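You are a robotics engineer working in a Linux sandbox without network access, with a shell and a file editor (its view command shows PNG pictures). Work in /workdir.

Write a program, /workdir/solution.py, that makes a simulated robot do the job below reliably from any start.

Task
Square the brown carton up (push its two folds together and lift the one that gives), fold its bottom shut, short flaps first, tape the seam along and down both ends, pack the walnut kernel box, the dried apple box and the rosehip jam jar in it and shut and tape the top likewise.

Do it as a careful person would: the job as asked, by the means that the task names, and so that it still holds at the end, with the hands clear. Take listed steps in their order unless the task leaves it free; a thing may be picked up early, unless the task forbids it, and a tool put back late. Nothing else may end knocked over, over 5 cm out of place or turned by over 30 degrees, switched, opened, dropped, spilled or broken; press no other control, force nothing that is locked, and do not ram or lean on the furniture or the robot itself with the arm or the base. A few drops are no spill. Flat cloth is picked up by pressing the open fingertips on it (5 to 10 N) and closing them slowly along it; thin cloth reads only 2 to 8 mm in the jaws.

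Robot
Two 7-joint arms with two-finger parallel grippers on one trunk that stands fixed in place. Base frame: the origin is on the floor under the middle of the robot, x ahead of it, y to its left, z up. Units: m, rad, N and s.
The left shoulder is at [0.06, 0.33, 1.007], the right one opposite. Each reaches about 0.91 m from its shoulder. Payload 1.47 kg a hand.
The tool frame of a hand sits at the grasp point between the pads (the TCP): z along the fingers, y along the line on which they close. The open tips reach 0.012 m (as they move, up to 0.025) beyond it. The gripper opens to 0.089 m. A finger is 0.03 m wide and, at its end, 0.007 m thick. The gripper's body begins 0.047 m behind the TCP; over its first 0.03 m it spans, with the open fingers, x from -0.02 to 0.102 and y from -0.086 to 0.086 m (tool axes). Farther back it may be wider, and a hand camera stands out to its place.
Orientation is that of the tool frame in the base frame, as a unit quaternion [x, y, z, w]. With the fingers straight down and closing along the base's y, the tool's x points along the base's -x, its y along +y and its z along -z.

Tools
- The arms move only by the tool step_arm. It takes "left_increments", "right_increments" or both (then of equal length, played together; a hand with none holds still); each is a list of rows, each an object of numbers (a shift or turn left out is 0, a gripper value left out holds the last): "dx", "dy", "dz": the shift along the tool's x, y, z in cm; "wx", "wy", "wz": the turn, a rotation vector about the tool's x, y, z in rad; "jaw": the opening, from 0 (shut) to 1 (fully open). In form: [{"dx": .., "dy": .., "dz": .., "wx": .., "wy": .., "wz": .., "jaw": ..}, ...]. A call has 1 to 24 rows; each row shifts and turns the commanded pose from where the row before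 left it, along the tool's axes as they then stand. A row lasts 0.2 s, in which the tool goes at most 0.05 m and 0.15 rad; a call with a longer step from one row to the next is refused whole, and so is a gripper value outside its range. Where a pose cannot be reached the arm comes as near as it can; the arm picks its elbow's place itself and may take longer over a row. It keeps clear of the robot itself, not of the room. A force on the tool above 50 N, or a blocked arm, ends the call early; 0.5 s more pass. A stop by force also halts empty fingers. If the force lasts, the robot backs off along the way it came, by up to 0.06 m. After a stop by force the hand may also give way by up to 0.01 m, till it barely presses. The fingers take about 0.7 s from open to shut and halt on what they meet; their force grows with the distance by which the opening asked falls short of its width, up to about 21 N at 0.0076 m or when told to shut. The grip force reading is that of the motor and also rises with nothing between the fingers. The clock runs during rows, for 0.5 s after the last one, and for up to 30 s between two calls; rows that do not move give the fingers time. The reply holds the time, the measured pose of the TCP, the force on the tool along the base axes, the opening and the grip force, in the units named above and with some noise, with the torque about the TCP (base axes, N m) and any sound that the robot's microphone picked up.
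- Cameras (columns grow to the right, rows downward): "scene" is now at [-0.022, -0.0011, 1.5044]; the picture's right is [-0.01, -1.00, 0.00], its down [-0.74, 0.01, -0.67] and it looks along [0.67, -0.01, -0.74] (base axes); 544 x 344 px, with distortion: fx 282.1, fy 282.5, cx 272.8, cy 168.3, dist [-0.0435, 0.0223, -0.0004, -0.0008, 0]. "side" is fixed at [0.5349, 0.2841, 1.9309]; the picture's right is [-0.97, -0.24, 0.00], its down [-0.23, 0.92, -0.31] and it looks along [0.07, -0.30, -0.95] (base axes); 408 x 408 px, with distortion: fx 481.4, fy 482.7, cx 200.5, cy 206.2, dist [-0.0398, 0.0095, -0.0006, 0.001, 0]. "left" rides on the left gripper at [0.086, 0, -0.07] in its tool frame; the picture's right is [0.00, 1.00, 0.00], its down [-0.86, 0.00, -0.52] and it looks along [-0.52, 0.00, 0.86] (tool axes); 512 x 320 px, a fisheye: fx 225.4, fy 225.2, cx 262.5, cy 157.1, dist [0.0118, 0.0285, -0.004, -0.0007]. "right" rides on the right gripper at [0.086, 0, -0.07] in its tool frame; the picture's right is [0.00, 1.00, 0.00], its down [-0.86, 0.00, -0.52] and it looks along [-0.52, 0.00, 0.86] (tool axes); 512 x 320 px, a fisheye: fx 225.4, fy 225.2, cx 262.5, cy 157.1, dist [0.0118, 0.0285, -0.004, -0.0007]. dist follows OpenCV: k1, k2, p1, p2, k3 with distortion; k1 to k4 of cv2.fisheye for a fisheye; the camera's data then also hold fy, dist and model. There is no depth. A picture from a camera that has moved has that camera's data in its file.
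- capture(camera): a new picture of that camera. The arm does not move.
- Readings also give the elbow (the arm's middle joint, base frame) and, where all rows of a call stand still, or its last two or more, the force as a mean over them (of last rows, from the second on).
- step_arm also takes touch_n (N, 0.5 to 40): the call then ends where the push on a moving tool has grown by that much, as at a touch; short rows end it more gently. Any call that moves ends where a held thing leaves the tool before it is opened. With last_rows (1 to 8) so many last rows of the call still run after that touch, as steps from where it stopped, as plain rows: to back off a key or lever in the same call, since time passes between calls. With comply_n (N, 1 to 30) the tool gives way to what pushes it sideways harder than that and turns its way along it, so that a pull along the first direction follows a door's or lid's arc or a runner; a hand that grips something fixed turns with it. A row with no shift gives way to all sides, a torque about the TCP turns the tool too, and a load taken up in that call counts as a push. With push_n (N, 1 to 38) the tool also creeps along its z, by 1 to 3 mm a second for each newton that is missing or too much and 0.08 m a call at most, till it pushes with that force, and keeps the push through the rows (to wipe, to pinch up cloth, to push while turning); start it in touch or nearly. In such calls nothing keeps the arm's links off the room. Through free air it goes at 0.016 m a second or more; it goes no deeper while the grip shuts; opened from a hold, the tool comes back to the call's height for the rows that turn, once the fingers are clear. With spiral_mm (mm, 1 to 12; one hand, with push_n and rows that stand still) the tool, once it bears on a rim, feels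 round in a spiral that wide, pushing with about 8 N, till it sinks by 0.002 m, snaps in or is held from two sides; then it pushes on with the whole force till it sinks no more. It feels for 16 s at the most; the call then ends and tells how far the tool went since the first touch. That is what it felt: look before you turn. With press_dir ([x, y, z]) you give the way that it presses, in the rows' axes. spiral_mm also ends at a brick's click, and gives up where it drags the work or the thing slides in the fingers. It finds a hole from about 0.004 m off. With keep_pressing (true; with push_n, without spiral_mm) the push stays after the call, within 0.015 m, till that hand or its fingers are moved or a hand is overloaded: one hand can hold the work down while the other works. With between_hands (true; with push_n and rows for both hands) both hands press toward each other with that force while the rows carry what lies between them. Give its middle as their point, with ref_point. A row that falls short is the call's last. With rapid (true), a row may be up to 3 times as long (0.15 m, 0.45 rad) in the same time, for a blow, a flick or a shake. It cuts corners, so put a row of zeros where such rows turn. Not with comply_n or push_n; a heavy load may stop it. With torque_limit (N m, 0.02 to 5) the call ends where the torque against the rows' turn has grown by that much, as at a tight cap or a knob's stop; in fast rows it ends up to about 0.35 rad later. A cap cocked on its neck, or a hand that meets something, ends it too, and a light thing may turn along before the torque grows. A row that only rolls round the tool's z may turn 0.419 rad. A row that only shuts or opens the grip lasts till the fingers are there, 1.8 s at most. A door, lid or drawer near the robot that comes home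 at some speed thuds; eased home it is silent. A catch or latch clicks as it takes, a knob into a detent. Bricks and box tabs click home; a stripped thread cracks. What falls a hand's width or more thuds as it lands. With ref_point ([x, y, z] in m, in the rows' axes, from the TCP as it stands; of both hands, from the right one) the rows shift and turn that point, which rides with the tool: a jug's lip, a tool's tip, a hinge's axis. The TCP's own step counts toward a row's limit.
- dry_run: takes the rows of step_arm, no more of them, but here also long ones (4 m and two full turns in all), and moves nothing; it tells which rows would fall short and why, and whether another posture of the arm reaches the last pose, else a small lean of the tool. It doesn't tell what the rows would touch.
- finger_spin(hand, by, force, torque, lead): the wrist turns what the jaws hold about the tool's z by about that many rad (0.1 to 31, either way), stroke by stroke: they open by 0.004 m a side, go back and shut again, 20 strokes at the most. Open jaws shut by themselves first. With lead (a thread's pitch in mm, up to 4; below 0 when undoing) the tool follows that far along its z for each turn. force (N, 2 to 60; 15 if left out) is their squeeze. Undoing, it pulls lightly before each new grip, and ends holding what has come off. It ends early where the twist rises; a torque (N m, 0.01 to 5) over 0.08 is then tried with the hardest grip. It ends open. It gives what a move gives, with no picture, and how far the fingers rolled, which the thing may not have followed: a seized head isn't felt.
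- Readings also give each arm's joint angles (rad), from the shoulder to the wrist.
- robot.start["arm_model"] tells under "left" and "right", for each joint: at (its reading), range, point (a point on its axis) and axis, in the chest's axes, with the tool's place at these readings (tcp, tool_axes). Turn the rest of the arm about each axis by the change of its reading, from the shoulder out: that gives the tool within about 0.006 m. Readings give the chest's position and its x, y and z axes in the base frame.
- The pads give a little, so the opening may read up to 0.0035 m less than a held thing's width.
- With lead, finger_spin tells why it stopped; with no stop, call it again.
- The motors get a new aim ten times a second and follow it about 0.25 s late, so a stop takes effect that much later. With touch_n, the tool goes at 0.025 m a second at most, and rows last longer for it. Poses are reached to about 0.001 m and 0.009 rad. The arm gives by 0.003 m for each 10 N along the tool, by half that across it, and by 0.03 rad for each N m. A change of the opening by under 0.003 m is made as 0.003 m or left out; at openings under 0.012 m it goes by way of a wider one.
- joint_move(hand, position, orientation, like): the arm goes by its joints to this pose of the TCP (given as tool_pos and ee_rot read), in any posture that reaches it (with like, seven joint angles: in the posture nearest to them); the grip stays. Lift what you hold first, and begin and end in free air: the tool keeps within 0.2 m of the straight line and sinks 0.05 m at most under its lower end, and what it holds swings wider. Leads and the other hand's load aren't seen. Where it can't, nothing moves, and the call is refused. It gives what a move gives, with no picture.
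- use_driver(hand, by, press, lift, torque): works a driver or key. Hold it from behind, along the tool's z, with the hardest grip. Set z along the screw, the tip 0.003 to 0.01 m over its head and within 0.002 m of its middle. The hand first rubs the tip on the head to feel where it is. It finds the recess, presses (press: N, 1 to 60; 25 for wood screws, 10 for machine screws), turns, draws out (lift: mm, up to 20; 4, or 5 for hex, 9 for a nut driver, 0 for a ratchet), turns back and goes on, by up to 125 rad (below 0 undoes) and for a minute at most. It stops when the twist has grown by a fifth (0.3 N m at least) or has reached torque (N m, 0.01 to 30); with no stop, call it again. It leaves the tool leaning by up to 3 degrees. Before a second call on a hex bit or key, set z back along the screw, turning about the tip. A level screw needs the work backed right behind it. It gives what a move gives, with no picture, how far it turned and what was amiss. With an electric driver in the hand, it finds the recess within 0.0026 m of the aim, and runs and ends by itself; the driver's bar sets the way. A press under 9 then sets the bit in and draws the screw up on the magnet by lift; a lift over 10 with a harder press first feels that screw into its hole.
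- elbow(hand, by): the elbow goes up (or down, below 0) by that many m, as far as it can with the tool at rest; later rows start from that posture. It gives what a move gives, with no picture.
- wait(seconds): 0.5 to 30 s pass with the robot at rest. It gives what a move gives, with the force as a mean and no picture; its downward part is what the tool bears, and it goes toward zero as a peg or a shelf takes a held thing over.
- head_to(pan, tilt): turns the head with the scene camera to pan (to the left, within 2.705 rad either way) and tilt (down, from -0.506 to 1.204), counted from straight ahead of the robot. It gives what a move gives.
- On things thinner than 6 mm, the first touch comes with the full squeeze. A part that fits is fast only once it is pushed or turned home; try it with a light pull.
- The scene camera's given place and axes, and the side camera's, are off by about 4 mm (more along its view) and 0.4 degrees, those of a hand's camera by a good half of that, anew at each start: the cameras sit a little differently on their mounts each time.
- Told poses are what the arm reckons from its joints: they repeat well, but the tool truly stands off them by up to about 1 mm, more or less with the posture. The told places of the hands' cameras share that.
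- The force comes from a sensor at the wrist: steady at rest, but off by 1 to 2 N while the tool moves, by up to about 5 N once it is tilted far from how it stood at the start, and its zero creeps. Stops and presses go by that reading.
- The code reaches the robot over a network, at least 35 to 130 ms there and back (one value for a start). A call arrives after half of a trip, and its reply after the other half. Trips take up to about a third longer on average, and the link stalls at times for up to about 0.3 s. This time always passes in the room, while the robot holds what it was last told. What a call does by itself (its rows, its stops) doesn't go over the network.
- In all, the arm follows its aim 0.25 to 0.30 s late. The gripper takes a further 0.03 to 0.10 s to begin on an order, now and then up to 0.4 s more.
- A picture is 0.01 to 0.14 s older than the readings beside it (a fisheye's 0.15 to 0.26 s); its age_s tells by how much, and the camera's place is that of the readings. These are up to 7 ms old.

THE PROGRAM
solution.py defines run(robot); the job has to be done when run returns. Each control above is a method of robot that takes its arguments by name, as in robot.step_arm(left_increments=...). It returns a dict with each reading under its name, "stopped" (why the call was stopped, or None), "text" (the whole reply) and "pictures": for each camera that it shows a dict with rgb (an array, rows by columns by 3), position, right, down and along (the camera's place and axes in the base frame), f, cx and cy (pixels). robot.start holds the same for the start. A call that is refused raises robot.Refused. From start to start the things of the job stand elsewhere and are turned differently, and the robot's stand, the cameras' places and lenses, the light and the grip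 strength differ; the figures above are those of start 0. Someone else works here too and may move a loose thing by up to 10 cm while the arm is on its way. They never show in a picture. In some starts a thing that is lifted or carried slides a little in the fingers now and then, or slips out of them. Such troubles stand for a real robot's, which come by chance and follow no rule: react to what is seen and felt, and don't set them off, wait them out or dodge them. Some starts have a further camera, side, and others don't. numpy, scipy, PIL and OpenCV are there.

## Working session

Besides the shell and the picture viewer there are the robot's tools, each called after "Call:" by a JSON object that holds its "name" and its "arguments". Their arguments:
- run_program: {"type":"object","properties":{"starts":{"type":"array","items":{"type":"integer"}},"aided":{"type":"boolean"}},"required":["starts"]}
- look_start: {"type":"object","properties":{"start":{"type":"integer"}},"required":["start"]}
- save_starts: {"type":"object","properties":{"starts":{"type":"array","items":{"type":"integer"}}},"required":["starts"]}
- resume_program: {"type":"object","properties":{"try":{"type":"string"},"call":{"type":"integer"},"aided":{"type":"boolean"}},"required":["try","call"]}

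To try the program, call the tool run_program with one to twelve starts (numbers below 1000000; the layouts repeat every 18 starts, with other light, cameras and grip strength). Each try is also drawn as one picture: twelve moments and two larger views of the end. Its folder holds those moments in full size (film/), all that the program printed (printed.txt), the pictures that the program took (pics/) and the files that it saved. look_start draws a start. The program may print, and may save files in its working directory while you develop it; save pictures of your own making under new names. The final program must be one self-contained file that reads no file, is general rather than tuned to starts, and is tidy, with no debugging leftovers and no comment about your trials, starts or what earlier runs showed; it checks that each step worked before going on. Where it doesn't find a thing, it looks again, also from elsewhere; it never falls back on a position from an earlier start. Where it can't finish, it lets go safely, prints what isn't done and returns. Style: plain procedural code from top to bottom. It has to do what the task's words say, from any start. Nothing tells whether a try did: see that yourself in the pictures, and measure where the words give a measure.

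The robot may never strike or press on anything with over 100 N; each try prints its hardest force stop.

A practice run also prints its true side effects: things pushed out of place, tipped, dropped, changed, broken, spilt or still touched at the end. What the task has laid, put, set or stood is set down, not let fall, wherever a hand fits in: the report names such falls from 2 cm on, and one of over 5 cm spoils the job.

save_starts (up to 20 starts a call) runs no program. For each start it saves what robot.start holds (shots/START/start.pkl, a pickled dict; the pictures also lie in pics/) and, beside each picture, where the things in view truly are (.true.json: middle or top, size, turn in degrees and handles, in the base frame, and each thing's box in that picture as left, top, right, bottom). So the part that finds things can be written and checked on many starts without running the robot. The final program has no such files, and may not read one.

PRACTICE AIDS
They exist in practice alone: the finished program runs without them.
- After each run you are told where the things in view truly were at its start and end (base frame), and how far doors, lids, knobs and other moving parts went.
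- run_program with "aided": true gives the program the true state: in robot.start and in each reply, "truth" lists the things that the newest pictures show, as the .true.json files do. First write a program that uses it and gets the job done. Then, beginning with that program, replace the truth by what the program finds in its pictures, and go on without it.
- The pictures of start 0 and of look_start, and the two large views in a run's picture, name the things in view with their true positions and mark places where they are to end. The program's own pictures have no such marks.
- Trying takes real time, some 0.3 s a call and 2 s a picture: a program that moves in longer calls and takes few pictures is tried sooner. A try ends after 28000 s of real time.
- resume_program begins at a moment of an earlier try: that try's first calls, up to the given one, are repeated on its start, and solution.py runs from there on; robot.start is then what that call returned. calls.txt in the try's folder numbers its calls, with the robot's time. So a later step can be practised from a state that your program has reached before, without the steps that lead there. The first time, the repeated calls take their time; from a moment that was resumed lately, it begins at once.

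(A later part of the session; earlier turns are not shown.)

View /workdir/runs/146_start146/film.png

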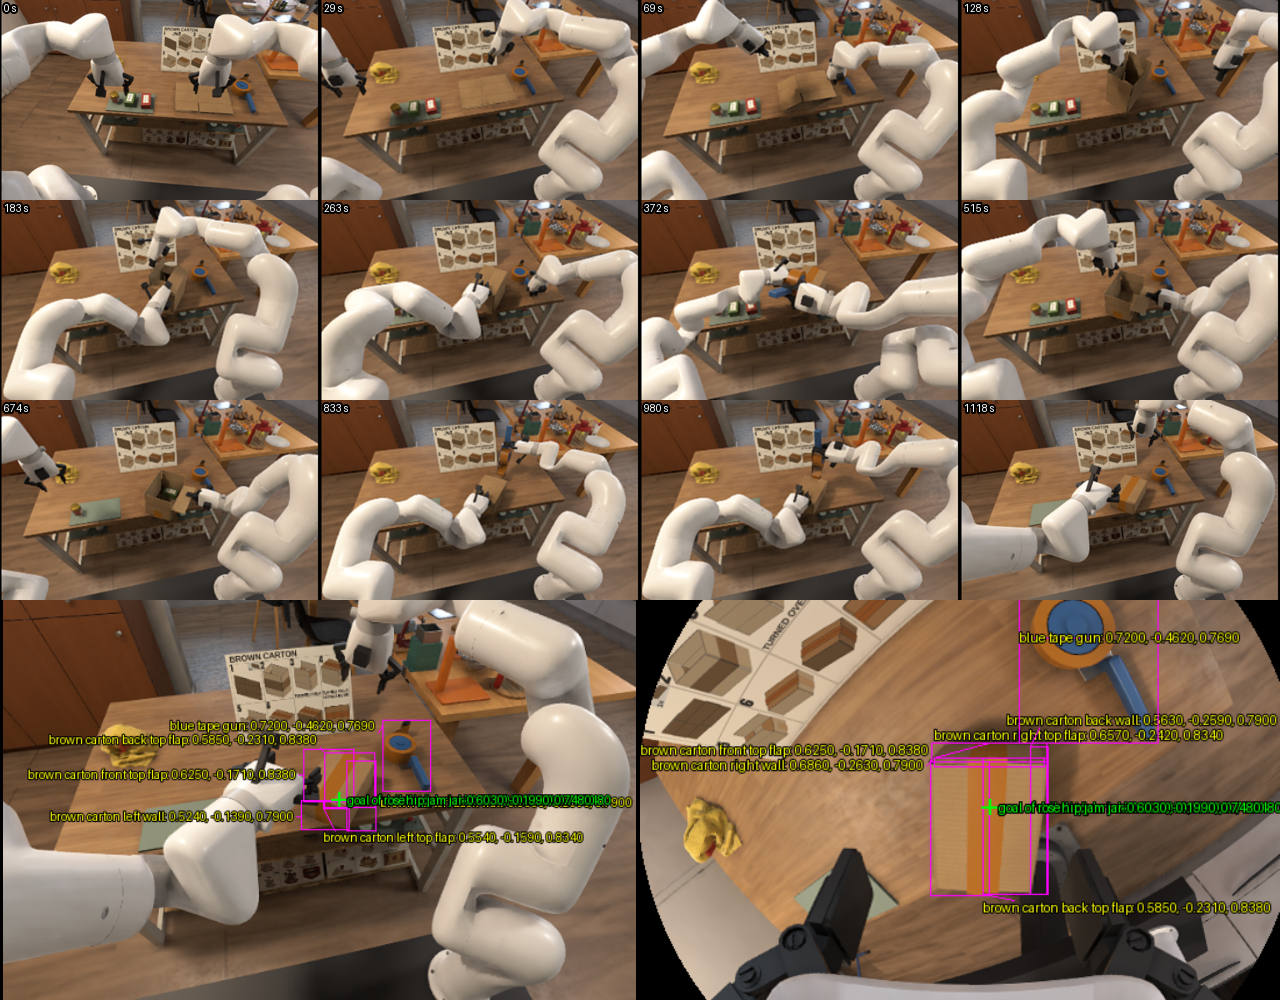

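```bash
cd /workdir && cmp runs/146_start146/solution.py solution.py && echo "tried file is the final file"; grep -n "#" solution.py | grep -v "# -----" | head -80
```

```text
tried file is the final file
15:TIP = np.array([0, 0, 0.025])           # end of the shut fingers, in the tool's axes
16:CAMERA = np.array([0.086, 0, -0.07])     # the hand camera, in the tool's axes
18:ARM_LENGTH = 0.635                      # from the shoulder to the wrist, nearly stretched
20:TABLE, TABLE_EDGE = 0.74, 0.51          # its height, and how far ahead it begins
22:WALL_SPAN = 0.14                        # a short wall, from crease to crease
23:BOTTOM_UP, UPRIGHT = 0.167, 0.098       # height of the upper creases over the table
24:FLOOR = 0.008                           # height of the inner bottom over the table
26:SPOT, SPOT_HEADING = np.array([0.61, -0.2, TABLE]), 54     # where both arms can work on the standing carton
27:PACKING_SPOT = np.array([0.557, -0.162, TABLE])     # where the left hand reaches its whole bottom
28:GUN_SPOT = np.array([0.68, -0.53, TABLE])     # where the tape gun has room to turn round its middle
29:RIGHTING_SPOT = np.array([0.715, -0.51, TABLE])     # where it has room to fall over
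34:PINCH = 0.015                           # how far the fingers reach down the sides of the goods
35:SPLAY_MOST, SPLAY, SPLAY_REST = -108, -82, -57      # the near top flap: overbent, held open, let go
36:LYING_TILT, GUN_TILT = 8, 3             # the fingers lean toward the tape gun's head: as it lies, as it hangs
37:ROLLER = np.array([0.186, 0.034, 0.003])    # the gun's roller from the grasp point: ahead, to the right, down
38:HUB = np.array([0.082, -0.028, -0.023])     # the top of the roll's hub, likewise
39:TOE = np.array([0.193, 0, 0.032])           # the front end of its plate, likewise
40:GUN_MIDDLE = 0.045                          # how far ahead of the grasp point its middle is
41:TOPPLED = {'upside down': (180, 3, 0.021),      # how else it can rest: its roll, its pitch, the height of the grasp point
43:TAPING_POSTURE = np.array([-0.9, 1.0, 0.9, 1.4, 1.0, 0.8, 1.5])    # from here the right arm gets round the carton
45:COLOURS = {'red': (0.85, 0.26, 0.25, 0.13), 'green': (-0.14, 0.52, 0.14, 0.17),     # log(R/G), log(G/B) and their spreads
49:link = {}       # the robot and what it told last
50:aim = {}        # the commanded pose of each hand
51:arms = {}       # the joints of each arm
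52:laden = {}      # what each hand holds
53:seen = {}       # the place and heading in which each thing was seen last
54:heard = set()   # the sounds that were picked up
55:borrowed = {}   # where the tape gun lay and how it sat in the hand, until it is laid back
```

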